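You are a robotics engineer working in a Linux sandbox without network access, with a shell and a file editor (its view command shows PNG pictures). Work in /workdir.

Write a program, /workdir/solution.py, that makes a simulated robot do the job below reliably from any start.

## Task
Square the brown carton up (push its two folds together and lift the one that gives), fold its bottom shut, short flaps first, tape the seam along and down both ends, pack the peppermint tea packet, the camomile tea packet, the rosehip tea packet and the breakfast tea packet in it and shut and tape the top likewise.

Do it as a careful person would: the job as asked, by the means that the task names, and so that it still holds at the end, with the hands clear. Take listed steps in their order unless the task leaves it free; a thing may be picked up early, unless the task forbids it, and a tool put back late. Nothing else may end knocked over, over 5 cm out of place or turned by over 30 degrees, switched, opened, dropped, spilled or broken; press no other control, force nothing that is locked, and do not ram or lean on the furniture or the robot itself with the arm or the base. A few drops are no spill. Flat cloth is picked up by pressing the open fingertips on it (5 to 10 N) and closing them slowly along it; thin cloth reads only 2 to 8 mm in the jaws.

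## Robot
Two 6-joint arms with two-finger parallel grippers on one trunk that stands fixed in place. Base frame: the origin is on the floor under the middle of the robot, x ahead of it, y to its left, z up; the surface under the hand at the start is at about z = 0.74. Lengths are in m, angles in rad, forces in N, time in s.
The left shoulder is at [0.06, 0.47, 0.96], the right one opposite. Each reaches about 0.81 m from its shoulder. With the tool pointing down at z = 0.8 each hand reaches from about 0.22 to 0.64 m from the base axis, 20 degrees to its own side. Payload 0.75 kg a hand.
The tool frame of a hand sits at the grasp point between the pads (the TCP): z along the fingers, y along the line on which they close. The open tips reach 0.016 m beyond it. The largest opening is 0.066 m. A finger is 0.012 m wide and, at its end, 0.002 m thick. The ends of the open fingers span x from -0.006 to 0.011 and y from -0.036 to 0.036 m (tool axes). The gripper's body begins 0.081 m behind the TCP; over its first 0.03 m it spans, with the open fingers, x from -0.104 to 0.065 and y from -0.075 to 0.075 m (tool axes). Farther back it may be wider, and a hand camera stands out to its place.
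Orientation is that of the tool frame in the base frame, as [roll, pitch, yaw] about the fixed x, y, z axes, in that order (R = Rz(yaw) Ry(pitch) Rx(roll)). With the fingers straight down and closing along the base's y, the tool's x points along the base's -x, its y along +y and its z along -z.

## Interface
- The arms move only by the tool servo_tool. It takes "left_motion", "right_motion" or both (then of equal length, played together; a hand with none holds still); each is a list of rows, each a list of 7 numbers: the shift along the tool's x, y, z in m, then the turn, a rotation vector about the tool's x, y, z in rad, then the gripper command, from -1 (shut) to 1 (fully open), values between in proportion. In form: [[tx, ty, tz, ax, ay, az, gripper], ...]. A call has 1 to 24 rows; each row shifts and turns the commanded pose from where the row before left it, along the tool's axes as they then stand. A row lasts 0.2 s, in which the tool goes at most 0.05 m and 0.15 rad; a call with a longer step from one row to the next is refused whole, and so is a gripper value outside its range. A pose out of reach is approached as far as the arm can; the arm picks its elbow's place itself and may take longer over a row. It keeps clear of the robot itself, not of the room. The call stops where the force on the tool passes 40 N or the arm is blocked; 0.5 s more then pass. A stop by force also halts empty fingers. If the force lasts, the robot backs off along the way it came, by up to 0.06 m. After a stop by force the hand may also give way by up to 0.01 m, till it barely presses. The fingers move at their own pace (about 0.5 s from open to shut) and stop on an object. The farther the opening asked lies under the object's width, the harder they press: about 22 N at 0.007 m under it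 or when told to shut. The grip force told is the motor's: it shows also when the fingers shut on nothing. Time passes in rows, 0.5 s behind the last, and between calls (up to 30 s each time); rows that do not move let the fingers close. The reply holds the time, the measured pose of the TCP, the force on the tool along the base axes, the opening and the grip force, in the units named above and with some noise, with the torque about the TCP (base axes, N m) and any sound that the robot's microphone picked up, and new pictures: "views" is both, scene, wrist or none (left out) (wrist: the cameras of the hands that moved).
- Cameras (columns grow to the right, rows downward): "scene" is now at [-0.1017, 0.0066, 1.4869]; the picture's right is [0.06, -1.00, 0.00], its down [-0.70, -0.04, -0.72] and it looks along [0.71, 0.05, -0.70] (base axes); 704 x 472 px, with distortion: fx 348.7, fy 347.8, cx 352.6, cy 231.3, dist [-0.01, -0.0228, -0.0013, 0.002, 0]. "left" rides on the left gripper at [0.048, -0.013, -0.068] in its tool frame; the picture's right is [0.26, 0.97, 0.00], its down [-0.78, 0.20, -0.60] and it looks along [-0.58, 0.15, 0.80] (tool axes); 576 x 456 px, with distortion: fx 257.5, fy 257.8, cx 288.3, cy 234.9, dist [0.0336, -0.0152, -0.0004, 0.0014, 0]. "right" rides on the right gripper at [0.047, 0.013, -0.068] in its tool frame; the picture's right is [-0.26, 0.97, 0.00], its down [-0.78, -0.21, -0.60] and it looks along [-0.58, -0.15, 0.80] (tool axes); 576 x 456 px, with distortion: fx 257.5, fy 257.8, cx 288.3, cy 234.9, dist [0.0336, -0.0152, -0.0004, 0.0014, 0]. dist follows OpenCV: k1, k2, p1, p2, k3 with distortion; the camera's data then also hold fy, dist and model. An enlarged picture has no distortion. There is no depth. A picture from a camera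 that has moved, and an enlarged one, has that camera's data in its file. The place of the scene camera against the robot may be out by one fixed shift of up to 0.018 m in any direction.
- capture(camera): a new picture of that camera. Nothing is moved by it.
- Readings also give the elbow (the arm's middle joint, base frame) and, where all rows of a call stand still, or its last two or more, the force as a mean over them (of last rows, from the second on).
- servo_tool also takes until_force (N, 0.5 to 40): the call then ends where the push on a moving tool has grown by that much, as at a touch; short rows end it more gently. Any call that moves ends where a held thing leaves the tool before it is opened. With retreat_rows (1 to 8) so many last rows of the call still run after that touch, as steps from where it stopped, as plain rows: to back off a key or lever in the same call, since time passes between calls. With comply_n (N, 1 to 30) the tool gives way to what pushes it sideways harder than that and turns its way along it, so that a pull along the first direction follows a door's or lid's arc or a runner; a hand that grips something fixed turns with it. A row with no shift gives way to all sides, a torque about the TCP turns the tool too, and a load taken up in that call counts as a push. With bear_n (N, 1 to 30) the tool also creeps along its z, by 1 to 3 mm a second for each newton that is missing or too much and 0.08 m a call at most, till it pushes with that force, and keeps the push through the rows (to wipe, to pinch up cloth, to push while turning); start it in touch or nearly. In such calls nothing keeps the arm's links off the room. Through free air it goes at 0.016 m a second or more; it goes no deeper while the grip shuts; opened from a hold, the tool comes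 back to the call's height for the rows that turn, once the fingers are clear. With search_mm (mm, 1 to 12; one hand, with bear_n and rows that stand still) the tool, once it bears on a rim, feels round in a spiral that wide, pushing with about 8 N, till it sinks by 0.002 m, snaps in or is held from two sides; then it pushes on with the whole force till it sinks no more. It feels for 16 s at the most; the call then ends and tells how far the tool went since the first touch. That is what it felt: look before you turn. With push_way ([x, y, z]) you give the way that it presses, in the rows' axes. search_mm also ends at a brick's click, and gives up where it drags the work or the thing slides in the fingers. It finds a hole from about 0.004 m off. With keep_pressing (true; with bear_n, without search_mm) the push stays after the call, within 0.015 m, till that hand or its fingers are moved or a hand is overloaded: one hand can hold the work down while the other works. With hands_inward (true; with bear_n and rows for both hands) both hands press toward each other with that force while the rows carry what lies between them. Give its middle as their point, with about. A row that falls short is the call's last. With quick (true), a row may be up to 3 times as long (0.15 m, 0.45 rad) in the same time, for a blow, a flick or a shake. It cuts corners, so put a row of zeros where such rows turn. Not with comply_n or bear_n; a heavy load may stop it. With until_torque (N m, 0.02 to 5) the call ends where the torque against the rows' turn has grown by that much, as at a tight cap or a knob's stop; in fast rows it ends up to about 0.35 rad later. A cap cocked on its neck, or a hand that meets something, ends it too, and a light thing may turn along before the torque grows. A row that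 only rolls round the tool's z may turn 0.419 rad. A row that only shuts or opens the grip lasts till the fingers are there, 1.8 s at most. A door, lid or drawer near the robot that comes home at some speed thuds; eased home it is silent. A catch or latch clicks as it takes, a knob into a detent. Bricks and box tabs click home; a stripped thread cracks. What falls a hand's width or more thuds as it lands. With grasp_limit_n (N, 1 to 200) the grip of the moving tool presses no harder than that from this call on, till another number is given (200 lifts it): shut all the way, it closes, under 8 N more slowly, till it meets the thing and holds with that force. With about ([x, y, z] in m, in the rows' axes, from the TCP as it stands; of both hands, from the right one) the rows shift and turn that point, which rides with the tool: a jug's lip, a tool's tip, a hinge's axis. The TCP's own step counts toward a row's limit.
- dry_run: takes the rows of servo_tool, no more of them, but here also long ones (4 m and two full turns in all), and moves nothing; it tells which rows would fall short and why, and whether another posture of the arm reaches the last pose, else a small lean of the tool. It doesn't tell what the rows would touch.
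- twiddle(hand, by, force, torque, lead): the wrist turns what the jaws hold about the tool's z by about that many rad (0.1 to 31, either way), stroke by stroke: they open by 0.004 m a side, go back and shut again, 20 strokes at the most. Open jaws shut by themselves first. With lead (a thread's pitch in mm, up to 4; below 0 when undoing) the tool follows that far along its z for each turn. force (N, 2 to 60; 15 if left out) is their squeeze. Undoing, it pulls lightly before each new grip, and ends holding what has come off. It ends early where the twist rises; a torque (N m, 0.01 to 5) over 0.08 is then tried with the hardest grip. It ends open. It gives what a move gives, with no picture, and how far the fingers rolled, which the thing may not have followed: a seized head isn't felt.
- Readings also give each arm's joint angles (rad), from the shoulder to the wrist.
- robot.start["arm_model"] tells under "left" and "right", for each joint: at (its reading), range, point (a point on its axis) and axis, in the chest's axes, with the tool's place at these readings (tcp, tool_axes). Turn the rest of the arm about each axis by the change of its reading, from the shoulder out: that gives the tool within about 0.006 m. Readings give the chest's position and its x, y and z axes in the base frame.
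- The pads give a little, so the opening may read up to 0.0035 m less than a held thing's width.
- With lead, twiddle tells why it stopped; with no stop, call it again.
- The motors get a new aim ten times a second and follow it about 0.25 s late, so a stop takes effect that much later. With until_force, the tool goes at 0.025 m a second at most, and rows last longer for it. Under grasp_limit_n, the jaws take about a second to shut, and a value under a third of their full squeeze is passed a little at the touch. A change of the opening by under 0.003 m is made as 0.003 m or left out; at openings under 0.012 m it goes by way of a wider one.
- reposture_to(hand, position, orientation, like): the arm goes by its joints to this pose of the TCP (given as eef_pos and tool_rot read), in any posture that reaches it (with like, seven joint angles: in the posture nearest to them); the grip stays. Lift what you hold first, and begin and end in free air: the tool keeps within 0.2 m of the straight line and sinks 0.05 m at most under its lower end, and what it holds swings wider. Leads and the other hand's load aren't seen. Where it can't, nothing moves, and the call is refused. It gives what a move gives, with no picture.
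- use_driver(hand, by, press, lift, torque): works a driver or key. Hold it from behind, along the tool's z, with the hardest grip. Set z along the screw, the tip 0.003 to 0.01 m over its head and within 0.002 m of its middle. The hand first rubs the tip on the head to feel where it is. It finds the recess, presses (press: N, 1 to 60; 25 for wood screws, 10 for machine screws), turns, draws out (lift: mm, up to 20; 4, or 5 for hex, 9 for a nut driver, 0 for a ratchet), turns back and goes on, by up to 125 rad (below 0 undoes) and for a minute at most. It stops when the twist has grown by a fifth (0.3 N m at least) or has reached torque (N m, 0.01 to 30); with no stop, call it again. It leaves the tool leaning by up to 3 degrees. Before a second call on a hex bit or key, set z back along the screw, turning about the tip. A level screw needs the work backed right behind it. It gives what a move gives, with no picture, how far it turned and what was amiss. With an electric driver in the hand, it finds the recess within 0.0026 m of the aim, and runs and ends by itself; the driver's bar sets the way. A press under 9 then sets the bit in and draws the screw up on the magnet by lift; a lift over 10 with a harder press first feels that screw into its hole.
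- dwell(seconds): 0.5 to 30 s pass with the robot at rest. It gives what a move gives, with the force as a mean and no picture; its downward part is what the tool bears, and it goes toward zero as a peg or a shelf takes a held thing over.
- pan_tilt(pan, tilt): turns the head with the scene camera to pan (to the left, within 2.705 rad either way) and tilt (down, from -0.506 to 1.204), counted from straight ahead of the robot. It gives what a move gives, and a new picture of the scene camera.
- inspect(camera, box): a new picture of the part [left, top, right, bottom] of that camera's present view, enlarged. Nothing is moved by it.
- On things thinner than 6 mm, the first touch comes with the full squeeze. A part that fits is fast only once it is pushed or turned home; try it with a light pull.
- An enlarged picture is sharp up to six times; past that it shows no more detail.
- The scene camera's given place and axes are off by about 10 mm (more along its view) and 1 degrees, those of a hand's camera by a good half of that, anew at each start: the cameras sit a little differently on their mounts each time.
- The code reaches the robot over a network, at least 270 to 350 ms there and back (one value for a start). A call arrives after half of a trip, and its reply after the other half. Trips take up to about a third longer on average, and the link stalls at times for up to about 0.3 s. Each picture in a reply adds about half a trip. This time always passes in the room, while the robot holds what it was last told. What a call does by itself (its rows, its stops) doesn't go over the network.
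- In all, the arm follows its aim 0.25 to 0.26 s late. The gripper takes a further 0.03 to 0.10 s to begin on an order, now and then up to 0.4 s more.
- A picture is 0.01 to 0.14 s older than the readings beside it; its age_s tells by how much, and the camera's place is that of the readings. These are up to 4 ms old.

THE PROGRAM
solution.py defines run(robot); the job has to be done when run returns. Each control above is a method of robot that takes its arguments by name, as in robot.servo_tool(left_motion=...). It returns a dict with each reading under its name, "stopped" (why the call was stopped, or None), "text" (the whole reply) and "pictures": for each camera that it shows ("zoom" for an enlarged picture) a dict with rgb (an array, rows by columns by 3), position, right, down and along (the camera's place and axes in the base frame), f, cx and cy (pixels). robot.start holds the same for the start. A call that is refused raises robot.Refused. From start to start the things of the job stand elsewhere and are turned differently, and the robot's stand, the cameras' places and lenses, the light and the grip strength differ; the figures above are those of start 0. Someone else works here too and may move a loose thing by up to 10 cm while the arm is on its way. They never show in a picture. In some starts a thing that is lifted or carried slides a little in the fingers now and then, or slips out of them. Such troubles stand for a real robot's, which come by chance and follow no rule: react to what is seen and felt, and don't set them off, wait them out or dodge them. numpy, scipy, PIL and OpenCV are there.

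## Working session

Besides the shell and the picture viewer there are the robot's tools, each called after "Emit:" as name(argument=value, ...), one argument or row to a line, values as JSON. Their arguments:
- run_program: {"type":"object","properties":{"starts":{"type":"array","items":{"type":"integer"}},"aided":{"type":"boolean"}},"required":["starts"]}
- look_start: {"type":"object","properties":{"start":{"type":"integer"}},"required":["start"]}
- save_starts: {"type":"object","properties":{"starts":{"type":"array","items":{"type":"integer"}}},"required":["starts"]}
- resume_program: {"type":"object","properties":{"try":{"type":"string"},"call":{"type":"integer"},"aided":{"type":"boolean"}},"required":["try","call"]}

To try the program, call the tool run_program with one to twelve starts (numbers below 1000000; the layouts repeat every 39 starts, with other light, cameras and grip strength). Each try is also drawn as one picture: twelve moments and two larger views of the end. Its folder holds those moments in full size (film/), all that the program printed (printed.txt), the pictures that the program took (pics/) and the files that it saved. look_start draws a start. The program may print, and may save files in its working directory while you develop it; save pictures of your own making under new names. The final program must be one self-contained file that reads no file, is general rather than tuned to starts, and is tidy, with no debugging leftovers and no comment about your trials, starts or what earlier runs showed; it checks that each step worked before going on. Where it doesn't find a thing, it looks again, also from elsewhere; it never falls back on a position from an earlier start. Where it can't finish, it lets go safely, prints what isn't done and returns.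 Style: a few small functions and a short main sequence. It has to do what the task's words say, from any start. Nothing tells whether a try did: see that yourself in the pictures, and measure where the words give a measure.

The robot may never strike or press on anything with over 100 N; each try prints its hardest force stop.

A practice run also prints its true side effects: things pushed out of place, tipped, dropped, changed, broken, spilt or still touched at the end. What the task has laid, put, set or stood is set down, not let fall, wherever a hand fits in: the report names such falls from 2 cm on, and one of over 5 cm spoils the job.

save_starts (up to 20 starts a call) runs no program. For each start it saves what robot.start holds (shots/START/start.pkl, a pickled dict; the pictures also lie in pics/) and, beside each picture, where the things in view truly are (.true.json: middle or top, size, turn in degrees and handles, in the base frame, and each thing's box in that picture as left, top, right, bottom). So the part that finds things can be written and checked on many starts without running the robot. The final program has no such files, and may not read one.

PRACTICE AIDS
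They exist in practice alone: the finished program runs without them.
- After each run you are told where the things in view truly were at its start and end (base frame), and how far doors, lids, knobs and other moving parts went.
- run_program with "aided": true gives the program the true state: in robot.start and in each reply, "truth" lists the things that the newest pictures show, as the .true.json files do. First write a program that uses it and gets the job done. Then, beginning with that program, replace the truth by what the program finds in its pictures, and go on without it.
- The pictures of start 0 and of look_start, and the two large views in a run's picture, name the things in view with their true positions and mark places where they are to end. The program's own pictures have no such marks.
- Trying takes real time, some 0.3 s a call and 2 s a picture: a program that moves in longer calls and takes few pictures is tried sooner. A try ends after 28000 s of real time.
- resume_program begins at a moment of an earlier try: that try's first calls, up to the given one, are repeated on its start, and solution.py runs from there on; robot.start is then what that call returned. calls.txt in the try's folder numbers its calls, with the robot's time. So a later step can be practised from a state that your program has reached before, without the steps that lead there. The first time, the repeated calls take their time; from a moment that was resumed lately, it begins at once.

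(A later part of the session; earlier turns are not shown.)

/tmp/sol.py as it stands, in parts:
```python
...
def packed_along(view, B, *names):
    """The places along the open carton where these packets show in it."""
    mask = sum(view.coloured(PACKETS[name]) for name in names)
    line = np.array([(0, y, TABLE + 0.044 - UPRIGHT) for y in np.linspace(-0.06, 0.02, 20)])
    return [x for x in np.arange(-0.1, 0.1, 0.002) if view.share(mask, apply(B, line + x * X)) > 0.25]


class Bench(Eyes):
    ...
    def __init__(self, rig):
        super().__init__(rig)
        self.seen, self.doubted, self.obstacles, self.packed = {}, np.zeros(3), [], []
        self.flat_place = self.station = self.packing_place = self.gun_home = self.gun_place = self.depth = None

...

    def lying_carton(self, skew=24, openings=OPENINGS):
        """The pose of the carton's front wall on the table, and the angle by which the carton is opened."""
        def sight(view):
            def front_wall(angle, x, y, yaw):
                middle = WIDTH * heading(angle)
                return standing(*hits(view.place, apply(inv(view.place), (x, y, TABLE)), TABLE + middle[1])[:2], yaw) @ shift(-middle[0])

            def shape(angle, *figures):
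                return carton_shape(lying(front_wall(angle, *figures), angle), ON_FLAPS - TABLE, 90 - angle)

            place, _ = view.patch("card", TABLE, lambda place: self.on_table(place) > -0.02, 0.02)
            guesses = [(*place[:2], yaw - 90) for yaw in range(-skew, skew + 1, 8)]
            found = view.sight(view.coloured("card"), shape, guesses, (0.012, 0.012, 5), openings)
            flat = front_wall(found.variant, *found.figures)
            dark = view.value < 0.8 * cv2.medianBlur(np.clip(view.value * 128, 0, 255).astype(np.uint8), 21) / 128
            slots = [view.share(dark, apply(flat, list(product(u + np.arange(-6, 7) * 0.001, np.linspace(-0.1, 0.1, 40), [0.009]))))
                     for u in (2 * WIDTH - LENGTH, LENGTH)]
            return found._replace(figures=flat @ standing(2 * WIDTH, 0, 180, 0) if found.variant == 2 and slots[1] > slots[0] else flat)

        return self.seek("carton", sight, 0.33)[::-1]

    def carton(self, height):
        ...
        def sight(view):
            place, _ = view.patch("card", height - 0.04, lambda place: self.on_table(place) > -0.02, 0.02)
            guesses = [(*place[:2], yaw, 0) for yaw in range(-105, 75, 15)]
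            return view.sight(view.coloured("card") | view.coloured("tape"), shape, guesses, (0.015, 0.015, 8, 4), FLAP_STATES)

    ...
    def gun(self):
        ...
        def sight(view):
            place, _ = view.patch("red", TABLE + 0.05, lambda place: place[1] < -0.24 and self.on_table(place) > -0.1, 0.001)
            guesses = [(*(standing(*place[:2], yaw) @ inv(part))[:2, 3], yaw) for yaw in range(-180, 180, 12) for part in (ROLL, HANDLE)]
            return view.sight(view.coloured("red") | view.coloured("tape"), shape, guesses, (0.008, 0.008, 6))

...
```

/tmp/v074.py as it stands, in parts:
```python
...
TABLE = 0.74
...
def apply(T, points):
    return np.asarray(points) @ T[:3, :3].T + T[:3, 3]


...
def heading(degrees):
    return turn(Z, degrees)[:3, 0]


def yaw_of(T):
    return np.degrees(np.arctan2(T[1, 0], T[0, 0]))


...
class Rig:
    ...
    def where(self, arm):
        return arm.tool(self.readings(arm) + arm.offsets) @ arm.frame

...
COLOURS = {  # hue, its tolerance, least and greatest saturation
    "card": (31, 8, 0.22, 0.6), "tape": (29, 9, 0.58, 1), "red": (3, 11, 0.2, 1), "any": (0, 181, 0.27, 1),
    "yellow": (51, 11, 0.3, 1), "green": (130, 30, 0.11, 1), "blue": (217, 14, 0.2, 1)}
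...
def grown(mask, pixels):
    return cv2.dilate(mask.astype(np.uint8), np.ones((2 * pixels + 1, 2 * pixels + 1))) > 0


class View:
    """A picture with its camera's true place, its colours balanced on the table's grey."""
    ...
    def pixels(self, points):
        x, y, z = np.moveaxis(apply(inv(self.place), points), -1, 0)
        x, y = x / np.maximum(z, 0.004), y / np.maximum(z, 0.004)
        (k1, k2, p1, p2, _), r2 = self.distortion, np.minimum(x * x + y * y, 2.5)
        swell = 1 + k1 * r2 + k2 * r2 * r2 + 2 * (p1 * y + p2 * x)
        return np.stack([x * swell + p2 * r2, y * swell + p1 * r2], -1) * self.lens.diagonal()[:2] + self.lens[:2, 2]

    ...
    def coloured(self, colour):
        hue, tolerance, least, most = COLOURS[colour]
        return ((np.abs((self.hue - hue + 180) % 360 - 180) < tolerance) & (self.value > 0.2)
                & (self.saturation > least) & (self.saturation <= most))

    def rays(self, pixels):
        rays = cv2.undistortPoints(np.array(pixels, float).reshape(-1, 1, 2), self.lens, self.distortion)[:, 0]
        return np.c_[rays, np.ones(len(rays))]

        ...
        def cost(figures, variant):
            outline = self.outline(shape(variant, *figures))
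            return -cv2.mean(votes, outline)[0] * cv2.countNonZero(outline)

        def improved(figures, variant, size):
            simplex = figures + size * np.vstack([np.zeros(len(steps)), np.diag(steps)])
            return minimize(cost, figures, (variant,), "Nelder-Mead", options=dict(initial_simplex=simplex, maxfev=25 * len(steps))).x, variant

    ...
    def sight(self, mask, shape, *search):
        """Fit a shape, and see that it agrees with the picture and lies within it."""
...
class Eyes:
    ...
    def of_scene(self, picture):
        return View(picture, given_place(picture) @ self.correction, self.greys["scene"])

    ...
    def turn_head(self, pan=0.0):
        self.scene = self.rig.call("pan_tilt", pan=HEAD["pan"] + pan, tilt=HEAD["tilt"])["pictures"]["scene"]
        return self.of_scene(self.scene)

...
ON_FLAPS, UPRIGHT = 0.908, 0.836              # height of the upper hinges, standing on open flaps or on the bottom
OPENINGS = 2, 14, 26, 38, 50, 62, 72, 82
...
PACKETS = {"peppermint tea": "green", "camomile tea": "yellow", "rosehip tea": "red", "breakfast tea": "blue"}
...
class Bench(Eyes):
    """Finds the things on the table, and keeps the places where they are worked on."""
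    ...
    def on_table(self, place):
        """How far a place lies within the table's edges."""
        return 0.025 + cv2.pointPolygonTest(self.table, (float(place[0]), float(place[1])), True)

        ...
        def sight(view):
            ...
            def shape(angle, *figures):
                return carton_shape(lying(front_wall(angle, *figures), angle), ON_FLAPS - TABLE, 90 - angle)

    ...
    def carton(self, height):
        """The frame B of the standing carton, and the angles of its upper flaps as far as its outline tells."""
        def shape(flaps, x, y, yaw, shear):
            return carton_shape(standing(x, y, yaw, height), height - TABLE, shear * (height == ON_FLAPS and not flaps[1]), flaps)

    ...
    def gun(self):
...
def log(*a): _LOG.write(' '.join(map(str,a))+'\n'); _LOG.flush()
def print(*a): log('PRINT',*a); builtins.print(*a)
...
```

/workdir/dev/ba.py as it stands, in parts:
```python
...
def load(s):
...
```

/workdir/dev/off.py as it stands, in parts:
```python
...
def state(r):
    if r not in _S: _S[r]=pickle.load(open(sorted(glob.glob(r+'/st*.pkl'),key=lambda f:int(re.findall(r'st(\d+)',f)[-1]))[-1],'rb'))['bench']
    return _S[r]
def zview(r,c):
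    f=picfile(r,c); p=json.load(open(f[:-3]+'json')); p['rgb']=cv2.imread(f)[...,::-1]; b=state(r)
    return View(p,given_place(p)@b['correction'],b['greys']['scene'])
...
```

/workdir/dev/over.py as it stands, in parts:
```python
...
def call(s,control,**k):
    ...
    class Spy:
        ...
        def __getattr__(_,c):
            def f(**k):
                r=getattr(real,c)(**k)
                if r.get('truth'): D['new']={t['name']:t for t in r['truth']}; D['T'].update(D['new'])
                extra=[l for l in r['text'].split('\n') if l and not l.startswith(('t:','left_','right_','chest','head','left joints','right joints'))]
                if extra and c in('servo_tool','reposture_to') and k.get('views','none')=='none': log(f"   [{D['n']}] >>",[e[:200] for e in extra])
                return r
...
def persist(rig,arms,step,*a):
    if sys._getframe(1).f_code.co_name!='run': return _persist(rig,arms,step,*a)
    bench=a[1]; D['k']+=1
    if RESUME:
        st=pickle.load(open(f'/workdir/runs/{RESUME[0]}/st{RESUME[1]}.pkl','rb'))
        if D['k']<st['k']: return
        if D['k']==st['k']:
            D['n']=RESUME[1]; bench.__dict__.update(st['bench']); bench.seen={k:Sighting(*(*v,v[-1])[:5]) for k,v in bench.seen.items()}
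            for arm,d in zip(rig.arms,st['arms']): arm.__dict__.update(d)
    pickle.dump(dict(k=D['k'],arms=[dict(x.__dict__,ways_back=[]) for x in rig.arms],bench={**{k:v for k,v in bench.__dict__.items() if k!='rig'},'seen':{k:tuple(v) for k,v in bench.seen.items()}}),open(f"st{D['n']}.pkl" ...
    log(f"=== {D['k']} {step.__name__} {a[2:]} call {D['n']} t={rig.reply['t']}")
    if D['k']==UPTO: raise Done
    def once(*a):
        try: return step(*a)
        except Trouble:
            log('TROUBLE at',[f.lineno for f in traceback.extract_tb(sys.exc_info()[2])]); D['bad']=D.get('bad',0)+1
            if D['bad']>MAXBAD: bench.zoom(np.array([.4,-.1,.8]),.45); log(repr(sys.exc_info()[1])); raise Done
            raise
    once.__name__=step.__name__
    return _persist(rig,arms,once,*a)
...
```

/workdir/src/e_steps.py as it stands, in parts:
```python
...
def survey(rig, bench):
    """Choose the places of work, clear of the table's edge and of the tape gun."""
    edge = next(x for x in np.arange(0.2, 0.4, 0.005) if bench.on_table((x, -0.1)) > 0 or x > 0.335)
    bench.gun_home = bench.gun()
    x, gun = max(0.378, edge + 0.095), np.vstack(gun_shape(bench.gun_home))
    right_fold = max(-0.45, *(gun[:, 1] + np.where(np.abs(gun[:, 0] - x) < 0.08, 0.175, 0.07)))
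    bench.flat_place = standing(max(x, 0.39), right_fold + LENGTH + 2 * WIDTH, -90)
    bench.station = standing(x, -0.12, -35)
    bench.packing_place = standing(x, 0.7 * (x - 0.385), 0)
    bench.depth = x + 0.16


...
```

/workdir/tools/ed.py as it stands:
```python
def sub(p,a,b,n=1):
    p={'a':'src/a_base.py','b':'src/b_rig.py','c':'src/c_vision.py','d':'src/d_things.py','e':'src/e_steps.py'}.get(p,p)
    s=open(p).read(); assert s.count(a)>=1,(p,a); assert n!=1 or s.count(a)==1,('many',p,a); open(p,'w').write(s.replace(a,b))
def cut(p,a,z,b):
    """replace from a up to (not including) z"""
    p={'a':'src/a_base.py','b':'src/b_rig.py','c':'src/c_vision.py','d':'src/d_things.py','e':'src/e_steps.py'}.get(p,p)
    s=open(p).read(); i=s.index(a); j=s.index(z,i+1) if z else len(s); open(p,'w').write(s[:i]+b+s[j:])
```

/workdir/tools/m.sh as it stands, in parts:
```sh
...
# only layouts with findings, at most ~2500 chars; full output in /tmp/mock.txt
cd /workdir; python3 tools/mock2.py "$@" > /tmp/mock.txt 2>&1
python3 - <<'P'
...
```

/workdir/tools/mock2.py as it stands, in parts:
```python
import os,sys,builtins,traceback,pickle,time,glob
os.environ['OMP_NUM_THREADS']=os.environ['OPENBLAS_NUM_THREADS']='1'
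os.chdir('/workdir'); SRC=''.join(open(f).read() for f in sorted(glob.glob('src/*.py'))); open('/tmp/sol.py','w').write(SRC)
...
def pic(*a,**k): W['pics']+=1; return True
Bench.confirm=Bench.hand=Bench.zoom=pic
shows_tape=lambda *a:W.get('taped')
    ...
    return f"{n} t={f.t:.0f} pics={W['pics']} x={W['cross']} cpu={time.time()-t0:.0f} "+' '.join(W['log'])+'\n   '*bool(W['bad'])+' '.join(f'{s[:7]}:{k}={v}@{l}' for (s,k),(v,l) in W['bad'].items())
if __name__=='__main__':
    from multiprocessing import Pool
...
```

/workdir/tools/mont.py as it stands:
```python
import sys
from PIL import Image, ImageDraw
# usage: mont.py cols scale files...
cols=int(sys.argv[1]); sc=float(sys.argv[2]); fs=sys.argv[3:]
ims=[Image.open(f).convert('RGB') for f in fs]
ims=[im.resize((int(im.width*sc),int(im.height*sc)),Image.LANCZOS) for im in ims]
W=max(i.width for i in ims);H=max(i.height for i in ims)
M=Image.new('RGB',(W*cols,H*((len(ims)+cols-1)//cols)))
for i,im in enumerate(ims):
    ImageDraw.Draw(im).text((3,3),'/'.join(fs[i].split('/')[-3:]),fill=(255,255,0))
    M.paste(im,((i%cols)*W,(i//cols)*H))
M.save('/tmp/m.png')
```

```bash
cd /workdir && sed -i "s/'chest','head','left joints'/'stops so far','chest','head','left joints'/" dev/over.py && sed -n 1,135p src/c_vision.py; python3 - <<'E'
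import cv2,numpy as np
ims=[cv2.imread(f'/workdir/runs/074_start115/fit{n}_ok.jpg') for n in (157,158,174)]
cv2.imwrite('/tmp/m.png',np.hstack([cv2.resize(i,(480,480)) for i in ims]))
E
```

```text
# ---------------------------------------------------------------- cameras

HEAD = dict(pan=-0.12, tilt=0.85)
OVERLOOK = np.array([0.7, -0.2, 1.2, 0.0, 1.2, 0.0])
CELL = 0.00125
GRID = np.stack(np.broadcast_arrays(np.arange(0.15, 0.9, CELL), np.arange(-0.9, 0.6, CELL)[:, None], TABLE), -1)
COLOURS = {  # hue, its tolerance, least and greatest saturation
    "card": (31, 8, 0.22, 0.6), "tape": (29, 9, 0.58, 1), "red": (3, 11, 0.2, 1), "any": (0, 181, 0.27, 1),
    "yellow": (51, 11, 0.3, 1), "green": (130, 30, 0.11, 1), "blue": (217, 14, 0.2, 1)}

# A thing as found: the variant and figures of its shape, its middle, points in its colour, and bare points around it.
Sighting = namedtuple("Sighting", "variant figures middle marks margin")


def given_place(picture):
    return pose(picture["position"], Rotation.from_matrix(np.c_[picture["right"], picture["down"], picture["along"]]).as_matrix())


def hits(camera, rays, height=TABLE):
    """Where rays, given in a camera's axes, meet a level plane."""
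    rays = rays @ camera[:3, :3].T
    return camera[:3, 3] + rays * (height - camera[2, 3]) / rays[..., 2:]


def grown(mask, pixels):
    return cv2.dilate(mask.astype(np.uint8), np.ones((2 * pixels + 1, 2 * pixels + 1))) > 0


class View:
    """A picture with its camera's true place, its colours balanced on the table's grey."""

    def __init__(self, picture, place, grey):
        self.place, self.rgb = place, (picture["rgb"] / grey).astype(np.float32)
        self.lens = np.array([[picture["f"], 0, picture["cx"]], [0, picture.get("fy", picture["f"]), picture["cy"]], [0, 0, 1]])
        self.distortion = np.array(picture.get("dist", np.zeros(5)), float)
        self.hue, self.saturation, self.value = cv2.split(cv2.cvtColor(cv2.GaussianBlur(self.rgb, (0, 0), 0.7), cv2.COLOR_RGB2HSV))
        self.plain = (self.saturation < 0.2) & (self.value > 0.55)

    def pixels(self, points):
        x, y, z = np.moveaxis(apply(inv(self.place), points), -1, 0)
        x, y = x / np.maximum(z, 0.004), y / np.maximum(z, 0.004)
        (k1, k2, p1, p2, _), r2 = self.distortion, np.minimum(x * x + y * y, 2.5)
        swell = 1 + k1 * r2 + k2 * r2 * r2 + 2 * (p1 * y + p2 * x)
        return np.stack([x * swell + p2 * r2, y * swell + p1 * r2], -1) * self.lens.diagonal()[:2] + self.lens[:2, 2]

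    def from_above(self, image):
        return cv2.remap(image.astype(np.float32), self.pixels(GRID).astype(np.float32), None, cv2.INTER_LINEAR)

    def coloured(self, colour):
        hue, tolerance, least, most = COLOURS[colour]
        return ((np.abs((self.hue - hue + 180) % 360 - 180) < tolerance) & (self.value > 0.2)
                & (self.saturation > least) & (self.saturation <= most))

    def rays(self, pixels):
        rays = cv2.undistortPoints(np.array(pixels, float).reshape(-1, 1, 2), self.lens, self.distortion)[:, 0]
        return np.c_[rays, np.ones(len(rays))]

    def share(self, mask, points):
        """The share of the points that fall on a mask."""
        return cv2.remap(mask.astype(np.float32), self.pixels(points)[None].astype(np.float32), None, cv2.INTER_NEAREST).mean()

    def patch(self, colour, height, allowed, least):
        """The place and filled outline of the largest patch of a colour, of at least that area, at an allowed place."""
        mask = cv2.morphologyEx(self.coloured(colour).astype(np.uint8), cv2.MORPH_CLOSE, np.ones((3, 3)))
        outlines, _ = cv2.findContours(cv2.medianBlur(mask, 3), cv2.RETR_EXTERNAL, cv2.CHAIN_APPROX_NONE)
        for outline in sorted(outlines, key=cv2.contourArea, reverse=True)[:20]:
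            filled = cv2.drawContours(0 * mask, [outline], 0, 1, cv2.FILLED)
            place, hull = hits(self.place, self.rays(cv2.findNonZero(filled).mean(0))[0], height), cv2.convexHull(outline)
            depth = apply(inv(self.place), place)[2]
            if depth > 0 and allowed(place) and cv2.contourArea(hull) * (depth / self.lens[0, 0]) ** 2 > least:
                return place, cv2.fillConvexPoly(filled, hull, 1) > 0
        raise Trouble(f"nothing {colour} is in sight")

    def outline(self, solids):
        mask = np.zeros(self.plain.shape, np.uint8)
        for points in solids:
            cv2.fillConvexPoly(mask, cv2.convexHull((self.pixels(points) * 16).astype(np.int32)), 1, shift=4)
        return mask

    def fit(self, mask, shape, guesses, steps, variants=(None,)):
        """The variant and the figures with which a shape covers most of the mask and least of the bare background."""
        votes = cv2.GaussianBlur(np.where(mask, mask, -0.05 - 0.95 * self.plain).astype(np.float32), (0, 0), 1.5)

        def cost(figures, variant):
            outline = self.outline(shape(variant, *figures))
            return -cv2.mean(votes, outline)[0] * cv2.countNonZero(outline)

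        def improved(figures, variant, size):
            simplex = figures + size * np.vstack([np.zeros(len(steps)), np.diag(steps)])
            return minimize(cost, figures, (variant,), "Nelder-Mead", options=dict(initial_simplex=simplex, maxfev=25 * len(steps))).x, variant

        for size in (1, -0.5, 0.2):
            starts = sorted(product(guesses, variants), key=lambda start: cost(*start))[:3]
            figures, variant = min((improved(*start, size) for start in starts), key=lambda result: cost(*result))
            guesses = [figures]
        return variant, figures

    def sight(self, mask, shape, *search):
        """Fit a shape, and see that it agrees with the picture and lies within it."""
        variant, figures = self.fit(mask, shape, *search)
        solids, mask = shape(variant, *figures), mask > 0
        inside, middle = self.outline(solids) > 0, np.vstack(solids).min(0) / 2 + np.vstack(solids).max(0) / 2
        marks, margin = inside & ~grown(~mask | self.plain, 1), grown(inside, 20) & ~grown(inside | self.coloured("any"), 3)
        require(marks.any() and margin.any() and inside.sum() == inside[1:-1, 1:-1].sum() and mask[inside].mean() > 0.45
                and (self.plain & ~mask)[inside].mean() < 0.13 and mask[grown(inside, 8) & ~grown(inside, 3)].mean() < 0.33,
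                "a thing does not show in its shape")
        return Sighting(variant, figures, middle, *(self.points(region, middle) for region in (marks, margin)))

    def points(self, region, place):
        """Points that show in a region of the picture, as far away as a place."""
        pixels = np.argwhere(region)[::1 + region.sum() // 2000, ::-1]
        return apply(self.place, self.rays(pixels) * apply(inv(self.place), place)[2])


class Eyes:
    """The three cameras."""

    def __init__(self, rig):
        self.rig, self.scene, self.table = rig, rig.reply["pictures"]["scene"], None
        self.greys = {name: np.full(3, 128.0) for name in ("scene", "left", "right")}
        self.mounts = [inv(arm.nominal(rig.readings(arm))) @ given_place(rig.reply["pictures"][arm.name]) for arm in rig.arms]
        self.assume(np.zeros(42))

    def assume(self, errors):
        """Take on errors: of the scene camera's place and, for each arm, of its joints, camera and shoulder."""
        self.correction = from_six(errors[:6])
        for arm, mount, (offsets, camera, shoulder) in zip(self.rig.arms, self.mounts, errors[6:].reshape(2, 3, 6)):
            arm.joints, arm.offsets = arm.joints - arm.offsets + offsets, offsets.copy()
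            arm.mount, arm.base = mount @ from_six(camera), arm.shoulder @ from_six(shoulder)

    def of_scene(self, picture):
        return View(picture, given_place(picture) @ self.correction, self.greys["scene"])

    def of_hand(self, arm, picture, readings):
        return View(picture, arm.tool(readings + arm.offsets) @ arm.mount, self.greys[arm.name])
```

View /tmp/m.png

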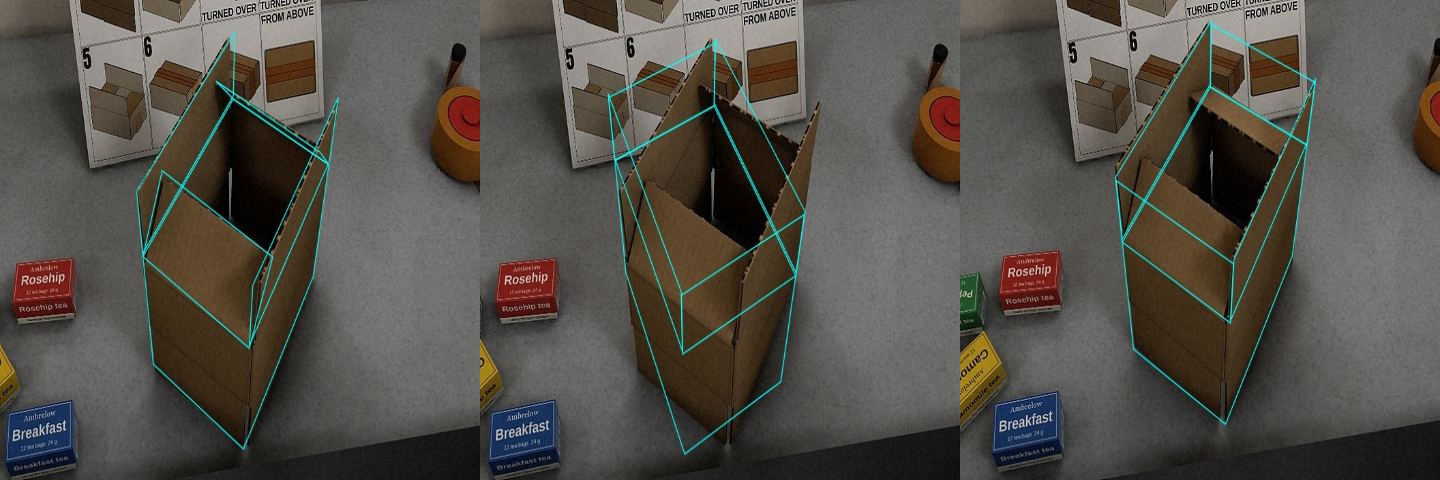

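```bash
cd /workdir
cat dev/off.py | cut -c1-220; cat tools/pic.py | cut -c1-220; nproc; ls runs/074_start115/pics | sed -n '150,156p'
```

```text
import os,glob,re,json,pickle,sys
os.chdir('/workdir'); exec(''.join(open(f).read() for f in sorted(glob.glob('src/*.py'))))
np.set_printoptions(precision=2,suppress=True,linewidth=200)
def picfile(r,c):
    L=open(r+'/calls.txt').read().strip().split('\n'); assert 'inspect' in L[c-1],L[c-1]
    F=sorted(glob.glob(r+'/pics/*zoom.png'),key=lambda f:int(f.split('/')[-1].split('_')[0])); return F[-1-sum('inspect' in l for l in L[c:])]
_S={}
def state(r):
    if r not in _S: _S[r]=pickle.load(open(sorted(glob.glob(r+'/st*.pkl'),key=lambda f:int(re.findall(r'st(\d+)',f)[-1]))[-1],'rb'))['bench']
    return _S[r]
def zview(r,c):
    f=picfile(r,c); p=json.load(open(f[:-3]+'json')); p['rgb']=cv2.imread(f)[...,::-1]; b=state(r)
    return View(p,given_place(p)@b['correction'],b['greys']['scene'])
def full(r): return pickle.load(open(sorted(glob.glob(r+'/st*.pkl'),key=lambda f:int(re.findall(r'st(\d+)',f)[-1]))[-1],'rb'))
def hview(r,c):
    L=open(r+'/calls.txt').read().strip().split('\n'); c=min((i+1 for i,l in enumerate(L) if 'capture' in l),key=lambda i:abs(i-c))
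    F=sorted(glob.glob(r+'/pics/*left.png')+glob.glob(r+'/pics/*right.png'),key=lambda f:int(f.split('/')[-1].split('_')[0])); f=F[-1-sum('capture' in l for l in L[c:])]
    p=json.load(open(f[:-3]+'json')); p['rgb']=cv2.imread(f)[...,::-1]; st=full(r); k=int('right' in f); a=Arm('x',1); a.__dict__.update(st['arms'][k]); n=Arm('x',a.side); n.frame=np.eye(4)
    q=max(n.postures(given_place(p)@inv(st['bench']['mounts'][k])),key=lambda q:q[4])
    return View(p,a.tool(q+a.offsets)@a.mount,st['bench']['greys'][a.name])
def insides(pat):
    for r in sorted(glob.glob(f'runs/{pat}')):
        for l in open(r+'/log.txt'):
            if m:=re.search(r'see carton +(-?\d+),(-?\d+),(-?\d+)',l): B=standing(int(m[1])/1e3,int(m[2])/1e3,int(m[3]),UPRIGHT)
            if m:=re.match(r'\[(\d+)\] inside (\w+) tea True',l): yield r,int(m[1]),m[2],B
#!/usr/bin/env python3
# pic.py cols scale run_start:call ...  -> /tmp/m.png  (picture taken by that call)
import sys,glob,subprocess,re
out=[]
for a in sys.argv[3:]:
    r,c=a.split(':'); r='/workdir/runs/'+r.replace('_','_start'); L=[l for l in open(r+'/calls.txt') if re.match(r'\s*\d+',l)]
    kind='zoom' if 'inspect' in L[int(c)-1] else 'scene' if 'pan_tilt' in L[int(c)-1] else 'hand'
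    key={'zoom':'inspect','scene':'pan_tilt','hand':'capture'}[kind]; later=sum(key in l for l in L[int(c):])
    F=sorted((f for f in glob.glob(r+'/pics/*.png') if (kind in f if kind!='hand' else 'left' in f or 'right' in f)),key=lambda f:int(f.split('/')[-1].split('_')[0]))
    out.append(F[-1-later])
print(*[f.split('/')[-1] for f in out]); subprocess.run(['python3','/workdir/tools/mont.py',*sys.argv[1:3],*out])
2
191_zoom.png
196_zoom.json
196_zoom.png
206_zoom.json
206_zoom.png
212_zoom.json
212_zoom.png
```

```bash
cd /workdir && cat > dev/bench_fit.py <<'E'
import os; os.environ['OMP_NUM_THREADS']='1'
exec(open('/workdir/dev/off.py').read()); cv2.setNumThreads(1)
import time
def cases(pat):
    for r in sorted(glob.glob(f'runs/{pat}')):
        last=None
        for l in open(r+'/log.txt'):
            if m:=re.match(r'\[(\d+)\] see carton .* box (-?\d+),(-?\d+),(\d+),(-?[\d.]+),t90(.*)',l):
                c,x,y,z,yaw=map(float,m.groups()[:5]); p=np.array([x,y,0])/1e3-.076*heading((yaw+90)%180)
                if m.groups()[1:5]!=last: yield r,int(c),ON_FLAPS if z>830 else UPRIGHT,(*p[:2],(yaw+90)%180-90),m[6]
                last=m.groups()[1:5]
def bench_for(r,c):
    b=Bench.__new__(Bench); b.__dict__.update(state(r)); v=zview(r,c)
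    def seek(name,sight,half):
        f=sight(v); b.found=f; return f.variant,f.figures
    b.seek=seek; return b,v
_patch=View.patch; J=[0]
def patch(s,*a):
    p,m=_patch(s,*a); return p+J[0],m
View.patch=patch
def one(case):
    r,c,h,t,fl=case; out=[]
    try: b,v=bench_for(r,c)
    except AssertionError: return case,[]
    g=np.random.default_rng(c)
    for k in range(int(os.environ.get('N',2))):
        J[0]=g.uniform(-1,1,3)*(.02,.02,0)*(k>0); t0=time.time()
        try: B,f=b.carton(h); out.append((*((B[:2,3]-t[:2])*1000),yaw_of(B)-t[2],time.time()-t0,f))
        except Trouble: out.append((999,0,0,time.time()-t0,None))
    return case,out
if __name__=='__main__':
    from multiprocessing import Pool
    C=[c for p in sys.argv[1:] for c in cases(p)]; E=[]
    with Pool(2) as p:
        for case,out in p.imap(one,C):
            for o in out:
                E.append(o[:4])
                if np.hypot(*o[:2])>11 or abs(o[2])>6: print(case[0][5:],case[1],case[4],np.round(o[:3]),o[4])
    E=np.array(E); ok=(np.hypot(E[:,0],E[:,1])<11)&(abs(E[:,2])<6); print(len(E),(~ok).sum(),E[ok].mean(0),E[ok].std(0))
E
time N=3 python3 dev/bench_fit.py '074*' '072*' | tail -30 | cut -c1-150
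```

```text
072_start25 125  bw100 [-6. 10.  1.] (0, 0, 0, 0)
072_start25 139  bw93 lb38 [-9. 26. 76.] (40, 0, 40, 0)
072_start25 353   [999   0   0] None
072_start26 124  bw100 [-6. 10.  1.] (0, 0, 0, 0)
072_start26 124  bw100 [-6.  9.  2.] (0, 0, 0, 0)
072_start26 138  bw93 lb34 [999   0   0] None
072_start26 346   [999   0   0] None
072_start27 127  bw100 [-10.   6.  -0.] (0, 0, 0, 0)
072_start27 127  bw100 [-10.   6.   0.] (0, 0, 0, 0)
072_start27 127  bw100 [999   0   0] None
072_start27 133  bw94 lb38 lw86 [ 2. 23. 71.] (40, 0, 40, 0)
072_start30 118  bw100 [-10.   6.  -0.] (0, 0, 0, 0)
072_start30 118  bw100 [-10.   5.  -0.] (0, 0, 0, 0)
072_start30 118  bw100 [999   0   0] None
072_start30 124  bw94 lb36 [  3.  14. -36.] (0, 0, 0, 0)
072_start30 132  bw93 lb36 [ 4. 23. 69.] (40, 0, 40, 0)
072_start30 132  bw93 lb36 [  4.  13. -37.] (0, 0, 0, 0)
072_start33 186  bw100 [-6.  9.  2.] (0, 0, 0, 0)
072_start33 186  bw100 [-6. 10.  2.] (0, 0, 0, 0)
072_start33 186  bw100 [-7. 10.  2.] (0, 0, 0, 0)
072_start33 192  bw94 lb38 lw86 [-7. 29. 63.] (0, 0, 0, 0)
072_start33 261  bb90 bw92 lb90 [-8. -8.  8.] (0, 0, 0, 0)
072_start33 261  bb90 bw92 lb90 [-8. -9.  8.] (0, 0, 0, 0)
072_start33 409   [999   0   0] None
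072_start35 156  bw92 lb37 [ 12.  -7. -40.] (0, 0, 0, 0)
072_start38 141  bw101 [-10.   6.   1.] (0, 0, 0, 0)
072_start38 141  bw101 [-11.   6.   1.] (0, 0, 0, 0)
072_start38 141  bw101 [-11.   6.   1.] (0, 0, 0, 0)
072_start38 155  bw93 lb37 lw87 [-16.  17.  80.] (40, 0, 40, 0)
927 102 [ 1.   -0.45  0.34  0.62] [3.57 3.34 0.77 0.06]
real	4m52.765s
user	9m35.974s
sys	0m1.537s
```

```bash
cd /workdir && python3 - <<'E'
exec(open('tools/ed.py').read())
cut('c','''            return minimize(cost, figures''','''    def sight(self, mask''','''            return minimize(cost, figures, (variant,), "Nelder-Mead", options=dict(initial_simplex=simplex, maxfev=25 * len(steps))).x

        def best(guesses, count):
            return sorted(product(guesses, variants), key=lambda start: cost(*start))[:count]

        starts = sorted((best([guess], 1)[0] for guess in guesses), key=lambda start: cost(*start))[:12]
        for size, kept in ((1, 5), (-0.5, 3), (0.2, 1)):
            starts = best([improved(*start, size) for start in starts], kept)
        return starts[0][::-1]

''')
E
sed -i 's/np.hypot(\*o\[:2\])>11/np.hypot(*o[:2])>14/' dev/bench_fit.py; time N=2 python3 dev/bench_fit.py '074*' '072*' | tail -30 | cut -c1-150
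```

```text
074_start101 151  bw100 [-12.  11.   1.] (0, 0, 0, 0)
074_start101 151  bw100 [-13.  11.   1.] (0, 0, 0, 0)
074_start112 123  bw100 [-12.   8.   1.] (0, 0, 0, 0)
074_start112 123  bw100 [-12.   8.   1.] (0, 0, 0, 0)
074_start114 145  bw100 [-15.   3.  -0.] (0, 0, 0, 0)
074_start114 145  bw100 [-15.   3.  -0.] (0, 0, 0, 0)
074_start118 317   [  3.   1. 180.] (0, 0, 0, 0)
074_start15 431   [  2.  -4. 180.] (90, 90, 90, 90)
072_start12 130  bw101 [-13.   7.   1.] (0, 0, 0, 0)
072_start12 130  bw101 [-14.   7.   1.] (0, 0, 0, 0)
072_start14 94  bw101 [-10.  10.   1.] (0, 0, 0, 0)
072_start14 94  bw101 [-10.  10.   1.] (0, 0, 0, 0)
072_start20 135  bw100 [-12.  13.   1.] (0, 0, 0, 0)
072_start20 135  bw100 [-12.  13.   1.] (0, 0, 0, 0)
072_start33 261  bb90 bw92 lb90 [-8. -9.  8.] (0, 0, 0, 0)
072_start33 261  bb90 bw92 lb90 [-8. -8.  8.] (0, 0, 0, 0)
072_start33 287   [  5.   2. 181.] (0, 0, 0, 0)
618 38 [ 0.88 -0.4   0.32  1.27] [3.6  3.34 0.76 0.12]
real	6m37.562s
user	13m5.637s
sys	0m1.296s
```

```bash
cd /workdir && python3 - <<'E'
exec(open('tools/ed.py').read())
sub('c','''            return minimize(cost, figures, (variant,), "Nelder-Mead", options=dict(initial_simplex=simplex, maxfev=25 * len(steps))).x
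''','''            return minimize(cost, figures, (variant,), "Nelder-Mead", bounds=(figures + abs(size) * np.outer((-4, 4), steps)).T,
                            options=dict(initial_simplex=simplex, maxfev=25 * len(steps))).x
''')
E
cat > dev/bench_fit2.py <<'E'
exec(open('/workdir/dev/bench_fit.py').read().split("def one")[0])
def cases2(pat):
    for r in sorted(glob.glob(f'runs/{pat}')):
        seen=set(); sq=False
        for l in open(r+'/log.txt'):
            sq|='=== 4' in l
            if m:=re.match(r"\[(\d+)\] see (packet|gun|lying_carton) +(?:\('(.*)',\) )?(-?\d+),(-?\d+),(-?\d+) *(\d*)(?: true (-?\d+),(-?\d+),(-?[\d.]+))?",l):
                t=tuple(map(float,m.groups()[7:] if m[8] else m.groups()[3:6]))
                if t not in seen: yield r,int(m[1]),m[2],(m[3],) if m[3] else (88,OPENINGS[:1]) if m[2][0]=='l' and not sq else (),t,m[7],tuple(map(float,m.groups()[3:6]))
                seen.add(t)
def two(case):
    r,c,kind,args,t,var,old=case
    try: b,v=bench_for(r,c)
    except AssertionError: return case,None
    J[0]=np.random.default_rng(c).uniform(-1,1,3)*(.006,.006,0)*(1+(kind[0]=='l')); t0=time.time()
    try: T=getattr(b,kind)(*args)
    except Trouble: return case,(999,0,0,0,0)
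    T,a=T if isinstance(T,tuple) else (T,0); per=180 if kind=='packet' else 360
    return case,(*(T[:2,3]*1000-t[:2]),(yaw_of(T)-t[2]+per/2)%per-per/2,time.time()-t0,a-int(var or 0))
if __name__=='__main__':
    from multiprocessing import Pool
    C=[c for p in sys.argv[1:] for c in cases2(p)]; E={}
    with Pool(2) as p:
        for case,o in p.imap(two,C):
            if o:
                if np.hypot(*o[:2])>8 or abs(o[2])>6 or o[4]: print(case[0][5:],*case[1:3],case[4:],np.round(o))
                else: E.setdefault(case[2],[]).append(o[:4])
    for k,e in E.items(): print(k,len(e),np.mean(e,0),np.std(e,0))
E
time python3 dev/bench_fit2.py '074*' '072*' | tail -30 | cut -c1-150; N=2 python3 dev/bench_fit.py '074*11?' | grep -v bw10 | cut -c1-150; grep -n "^\[26[0-9]\] see\|^\[25[0-9]\] see" runs/072_start33/log.txt | cut -c1-150; cp runs/072_start33/fit261_ok.jpg /tmp/m.jpg
```

```text
194 7 [ 0.97 -1.13  0.25  1.3 ] [4.11 3.45 0.9  0.05]
139:[261] see carton  382,-122,-37 (90, 90, 90, 90)  box 427,-65,864,142.0,t90 bb90 bw92 lb90
144:[266] see packet ('peppermint tea',) 257,259,89  true 259,258,90.0 
145:[267] see packet ('camomile tea',) 364,282,88  true 365,280,90.0 
146:[268] see packet ('rosehip tea',) 440,282,88  true 441,278,-90.0 
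147:[269] see packet ('breakfast tea',) 479,191,-179  true 484,188,0.0 multiprocessing.pool.RemoteTraceback: 
"""
Traceback (most recent call last):
  File "/workdir/dev/bench_fit2.py", line 16, in two
    try: T=getattr(b,kind)(*args)
           ~~~~~~~~~~~~~~~^^^^^^^
  File "<string>", line 780, in packet
  File "<string>", line 783, in last_packet
AttributeError: 'tuple' object has no attribute 'figures'
"""

The above exception was the direct cause of the following exception:

Traceback (most recent call last):
  File "/workdir/dev/bench_fit2.py", line 24, in <module>
    for case,o in p.imap(two,C):
                  ~~~~~~^^^^^^^
AttributeError: 'tuple' object has no attribute 'figures'

real	0m2.301s
user	0m3.776s
sys	0m0.116s
```

View /tmp/m.jpg

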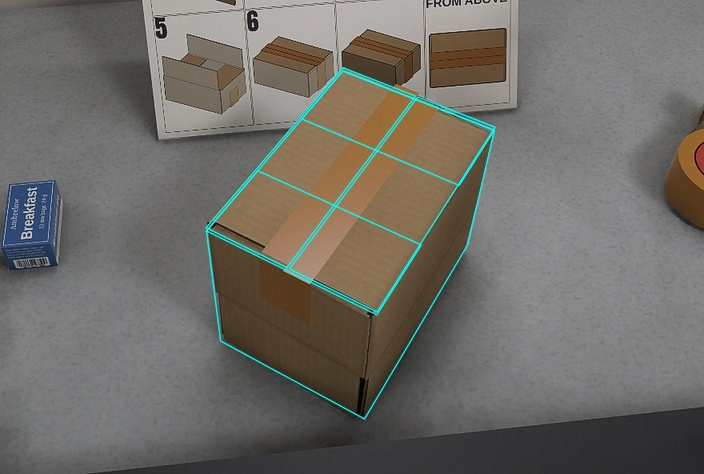

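```bash
cd /workdir && sed -n 138,262p src/c_vision.py
```

```text
        return View(picture, arm.tool(readings + arm.offsets) @ arm.mount, self.greys[arm.name])

    def turn_head(self, pan=0.0):
        self.scene = self.rig.call("pan_tilt", pan=HEAD["pan"] + pan, tilt=HEAD["tilt"])["pictures"]["scene"]
        return self.of_scene(self.scene)

    def zoom(self, place, half):
        """An enlarged picture of the scene, reaching that far to either side of a place."""
        whole, size = self.of_scene(self.scene), np.array(self.scene["rgb"].shape[1::-1])
        reach = size * min(0.5, half * self.scene["f"] / apply(inv(whole.place), place)[2] / size[0])
        middle = np.clip(whole.pixels(place), reach, size - reach)
        box = [int(edge) for edge in (*(middle - reach), *(middle + reach))]
        return self.of_scene(self.rig.call("inspect", camera="scene", box=box)["pictures"]["zoom"])

    def hand(self, arm):
        picture = self.rig.call("capture", camera=arm.name)["pictures"][arm.name]
        return self.of_hand(arm, picture, self.rig.readings(arm))

    def wide_views(self):
        """Views of the whole table: by the head from three directions, then by each resting hand."""
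        yield self.turn_head()
        views = [self.turn_head(pan) for pan in (0.45, -0.45, 0)]
        yield from views[:2]
        for arm in self.rig.arms:
            if np.allclose(arm.joints, REST):
                self.rig.sweep({arm: OVERLOOK})
                view = self.hand(arm)
                self.rig.rest(arm)
                yield view


# ---------------------------------------------------------------- calibration on the table's speckles

LOOKOUTS = np.array([[-0.1, 0.4, 2.3, 1.6, 1.6, -1.7], [0.8, 0.5, 1.0, -0.4, 1.6, -2.2], [-0.1, -0.1, 2.3, 0.2, 0.6, -1.0],
                     [1.1, -0.1, 2.4, -0.8, 0.6, -0.9], [0.8, 0.1, 2.1, 0.6, 0.5, 0.8], [0.1, 0.7, 1.4, 1.3, 1.7, 1.9],
                     [0.1, -0.5, 2.1, 0.4, 1.1, 2.3], [0.9, 0.3, 2.0, -0.8, 1.2, 1.5]])


def speckles(view):
    """The table's fine pattern as seen from above, and where it shows."""
    rays, rgb = apply(inv(view.place), GRID), view.from_above(view.rgb)
    light, smooth = np.log(rgb.mean(2) + 0.04), cv2.blur(rgb, (5, 5))
    pattern = cv2.GaussianBlur(light, (0, 0), 1) - cv2.GaussianBlur(light, (0, 0), 4)
    unfit = ((np.abs(pattern) > 0.09) | (light < -0.65) | (smooth.min(2) < 0.7 * smooth.max(2))
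             | (rays[..., 2] < 0.55 * np.linalg.norm(rays, axis=2)) | (rays[..., 2] > 0.002 * view.lens[0, 0]))
    shown = 1 - grown(unfit, 5).astype(np.float32)
    pattern *= shown
    return pattern / np.sqrt(np.abs(cv2.blur(pattern ** 2, (41, 41))) / (cv2.blur(shown, (41, 41)) + 1e-3) + 1e-7), shown


def table_grey(views):
    central = (np.abs(GRID - (0.47, -0.15, TABLE)) < (0.12, 0.45, 1)).all(2)
    colours = np.vstack([view.from_above(view.rgb)[central][::7] for view in views])
    colours = colours[colours.min(1) > np.maximum(0.7 * colours.max(1), 0.35)]
    require(len(colours), "a camera does not show the table")
    return np.median(colours, axis=0)


def match_speckles(view, chart, reach, size=28):
    """Pairs of table places: where this view shows a patch of speckles, and where the chart does."""
    (pattern, shown), pairs = speckles(view), []
    for i, j in product(range(reach, len(chart) - size - reach, 18), range(reach, len(chart.T) - size - reach, 18)):
        if shown[i:i + size, j:j + size].mean() < 0.8:
            continue
        likeness = cv2.matchTemplate(chart[i - reach:i + size + reach, j - reach:j + size + reach], pattern[i:i + size, j:j + size], cv2.TM_CCORR)
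        _, peak, _, (x, y) = cv2.minMaxLoc(likeness)
        if peak > 0.3 * size ** 2 and 0 < min(x, y) and max(x, y) < 2 * reach:
            fine = [(a - c) / (2 * (a + c - 2 * b)) for a, b, c in (likeness[y, x - 1:x + 2], likeness[y - 1:y + 2, x])]
            here = GRID[i:i + size, j:j + size].mean((0, 1))
            pairs.append([here, here + CELL * np.array([x + fine[0] - reach, y + fine[1] - reach, 0])])
    if len(pairs) < 8:
        return []
    _, agree = cv2.estimateAffinePartial2D(*(np.array(pairs)[:, k, :2] * 1000 for k in (0, 1)), ransacReprojThreshold=5)
    return np.array(pairs)[agree.ravel() > 0]


def adjust(eyes, sightings, errors):
    """Find the errors of the cameras' and shoulders' places and of the joint readings under which all pictures agree."""
    spread = np.r_[np.repeat([0.012, 0.02], 3), np.tile(np.r_[0.03, 0.01, 0.01, np.repeat([0.06, 0.005, 0.01, 0.005, 0.008], 3)], 2)]

    def misses(errors):
        eyes.assume(errors)
        scene = given_place(eyes.scene) @ eyes.correction
        return [(hits(arm.tool(readings + arm.offsets) @ arm.mount, hand_rays) - hits(scene, scene_rays))[:, :2]
                for arm, readings, hand_rays, scene_rays in sightings]

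    def residuals(errors):
        return np.r_[np.arcsinh(np.concatenate(misses(errors)).ravel() / 0.002) * 0.6, errors / spread]

    errors = least_squares(residuals, errors, x_scale=spread, max_nfev=25).x
    return errors, [np.median(np.linalg.norm(miss, axis=1)) for miss in misses(errors)]


def calibrate(rig, eyes):
    """Let the hands' cameras find, from many postures, the speckles that the scene camera sees; these outline the table."""
    rig.reset(*rig.arms)
    eyes.greys["scene"] *= table_grey([eyes.turn_head()])
    zooms = [eyes.zoom(np.array([x, y, TABLE]), 0.27) for x in (0.35, 0.62) for y in (0.28, -0.1, -0.5)]
    shots, errors = [], np.zeros(42)
    for joints in LOOKOUTS:
        rig.sweep({arm: joints + arm.offsets for arm in rig.arms}, views="wrist")
        shots += [(arm, rig.reply["pictures"][arm.name], rig.readings(arm)) for arm in rig.arms]
    for arm in rig.arms:
        eyes.greys[arm.name] *= table_grey([eyes.of_hand(*shot) for shot in shots if shot[0] is arm])
    for reach in (72, 16, 5):
        patterns, shown = zip(*map(speckles, zooms))
        chart, sightings = sum(patterns) / np.maximum(sum(shown), 1), []
        for arm, picture, readings in shots:
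            view = eyes.of_hand(arm, picture, readings)
            pairs = match_speckles(view, chart, reach)
            if len(pairs) >= 8:
                pairs = pairs[::1 + len(pairs) // 60]
                sightings.append((arm, readings, apply(inv(view.place), pairs[:, 0]), apply(inv(zooms[0].place), pairs[:, 1])))
        require(len(sightings) >= 4, "the cameras do not make out the table")
        errors, misses = adjust(eyes, sightings, errors)
        for view in zooms:
            view.place = given_place(eyes.scene) @ eyes.correction
    require(np.sum(np.less(misses, 0.003)) >= 10, "the cameras and the arms do not agree")
    matched = np.vstack([hits(zooms[0].place, rays)[:, :2] for *_, rays in sightings]).astype(np.float32)
    eyes.table = cv2.convexHull(matched[(np.linalg.norm(matched - matched[:, None], axis=2) < 0.04).sum(1) > 4])
    rig.rest()
```

```bash
cd /workdir && python3 - <<'E'
exec(open('tools/ed.py').read())
sub('c','''    def patch(self, colour''','''    def taken_from(self, other, mask):
        """A mask of another picture as it lies in this one, for things about a metre off."""
        points = apply(self.place, self.rays(np.indices(self.plain.shape[::-1]).T)).reshape(*self.plain.shape, 3)
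        return cv2.remap(mask.astype(np.uint8), other.pixels(points).astype(np.float32), None, cv2.INTER_NEAREST)

    def patch(self, colour''')
sub('c','''    def coloured(self, colour):
        hue, tolerance, least, most = COLOURS[colour]
        return ((np.abs((self.hue - hue + 180) % 360 - 180) < tolerance) & (self.value > 0.2)
                & (self.saturation > least) & (self.saturation <= most))
''','''    def coloured(self, *colours):
        return np.any([(np.abs((self.hue - hue + 180) % 360 - 180) < tolerance) & (self.saturation > least) & (self.saturation <= most)
                       for hue, tolerance, least, most in map(COLOURS.get, colours)], axis=0) & (self.value > 0.2)
''')
sub('d','''view.coloured("red") | view.coloured("tape")''','''view.coloured("red", "tape")''',0)
sub('d','''sum(view.coloured(PACKETS[name]) for name in names)''','''view.coloured(*map(PACKETS.get, names))''')
sub('d','''self.gun_place = self.depth = None''','''self.gun_place = self.depth = self.backdrop = None''')
sub('d','''    def lying_carton(self''','''    def card_patch(self, view, height):
        return view.patch("card", height, lambda place: self.on_table(place) > -0.02, 0.02)

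    def note_backdrop(self):
        """Remember what is brown besides the flat carton, such as the drawings on the leaflet."""
        view = self.turn_head()
        self.backdrop = view, grown(view.coloured("card", "tape") & ~grown(self.card_patch(view, TABLE)[1], 4), 1)

    def lying_carton(self''')
sub('d','''view.patch("card", TABLE, lambda place: self.on_table(place) > -0.02, 0.02)''','''self.card_patch(view, TABLE)''')
sub('d','''view.patch("card", height - 0.04, lambda place: self.on_table(place) > -0.02, 0.02)''','''self.card_patch(view, height - 0.04)''')
sub('d','''            return view.sight(view.coloured("card") | view.coloured("tape"), shape, guesses''','''            mask = view.coloured("card", "tape") * (1 - 0.99 * view.taken_from(*self.backdrop))
            return view.sight(mask, shape, guesses''')
sub('e','''    bench.gun_home = bench.gun()
''','''    bench.note_backdrop()
    bench.gun_home = bench.gun()
''')
sub('dev/bench_fit.py','''    def seek(name,sight,half):
        f=sight(v); b.found=f;''','''    f=sorted(glob.glob(r+'/pics/*scene.png'))[2]; p=json.load(open(f[:-3]+'json')); p['rgb']=cv2.imread(f)[...,::-1]; b.turn_head=lambda:b.of_scene(p); b.note_backdrop(); b.seen={}
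    def seek(name,sight,half):
        f=sight(v); b.seen[name]=f;''')
sub('dev/over.py',"bench={**{k:v for k,v in bench.__dict__.items() if k!='rig'},","bench={**{k:v for k,v in bench.__dict__.items() if k!='rig'},'backdrop':bench.backdrop and (bench.backdrop[0].__dict__,bench.backdrop[1]),",0)
sub('dev/over.py',"            for arm,d in zip(rig.arms,st['arms'])","""            v=View.__new__(View); v.__dict__.update(bench.backdrop[0] if bench.backdrop else bench.of_scene(bench.scene).__dict__); bench.backdrop=v,bench.backdrop[1] if bench.backdrop else v.plain&False
            for arm,d in zip(rig.arms,st['arms'])""")
sub('dev/over.py',"(bench.backdrop[0].__dict__,bench.backdrop[1])","({k:getattr(bench.backdrop[0],k) for k in('place','lens','distortion')},bench.backdrop[1])",0)
sub('tools/mock2.py','Bench.confirm=Bench.hand','Bench.note_backdrop=Bench.confirm=Bench.hand')
E
cat > /tmp/t.py <<'E'
exec(open('/workdir/dev/bench_fit.py').read().split("def one")[0])
ims=[]
for r,c in (('072_start33',261),('074_start115',158),('074_start115',174)):
    b,v=bench_for('runs/'+r,c); t=time.time(); m=v.taken_from(*b.backdrop); print(time.time()-t); B,f=b.carton(ON_FLAPS); print(B[:2,3]*1000,yaw_of(B),f)
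    im=np.clip(v.rgb*128,0,255).astype(np.uint8); im[...,2]=np.where(m,200,im[...,2]); im[...,1]=np.where(v.coloured('card','tape')&(m==0),160,im[...,1]); ims.append(cv2.resize(im[...,::-1],None,fx=.7,fy=.7))
cv2.imwrite('/tmp/m.png',np.hstack(ims))
E
python3 /tmp/t.py
```

```text
0.04977869987487793
[ 381.7  -121.13] -37.03723290332217 (90, 90, 90, 90)
0.04668784141540527
[ 378.28 -118.66] -37.23294797916064 (40, 0, 40, 0)
0.05405282974243164
[ 389.98 -111.4 ] -38.178622804095376 (40, 0, 40, 0)
```

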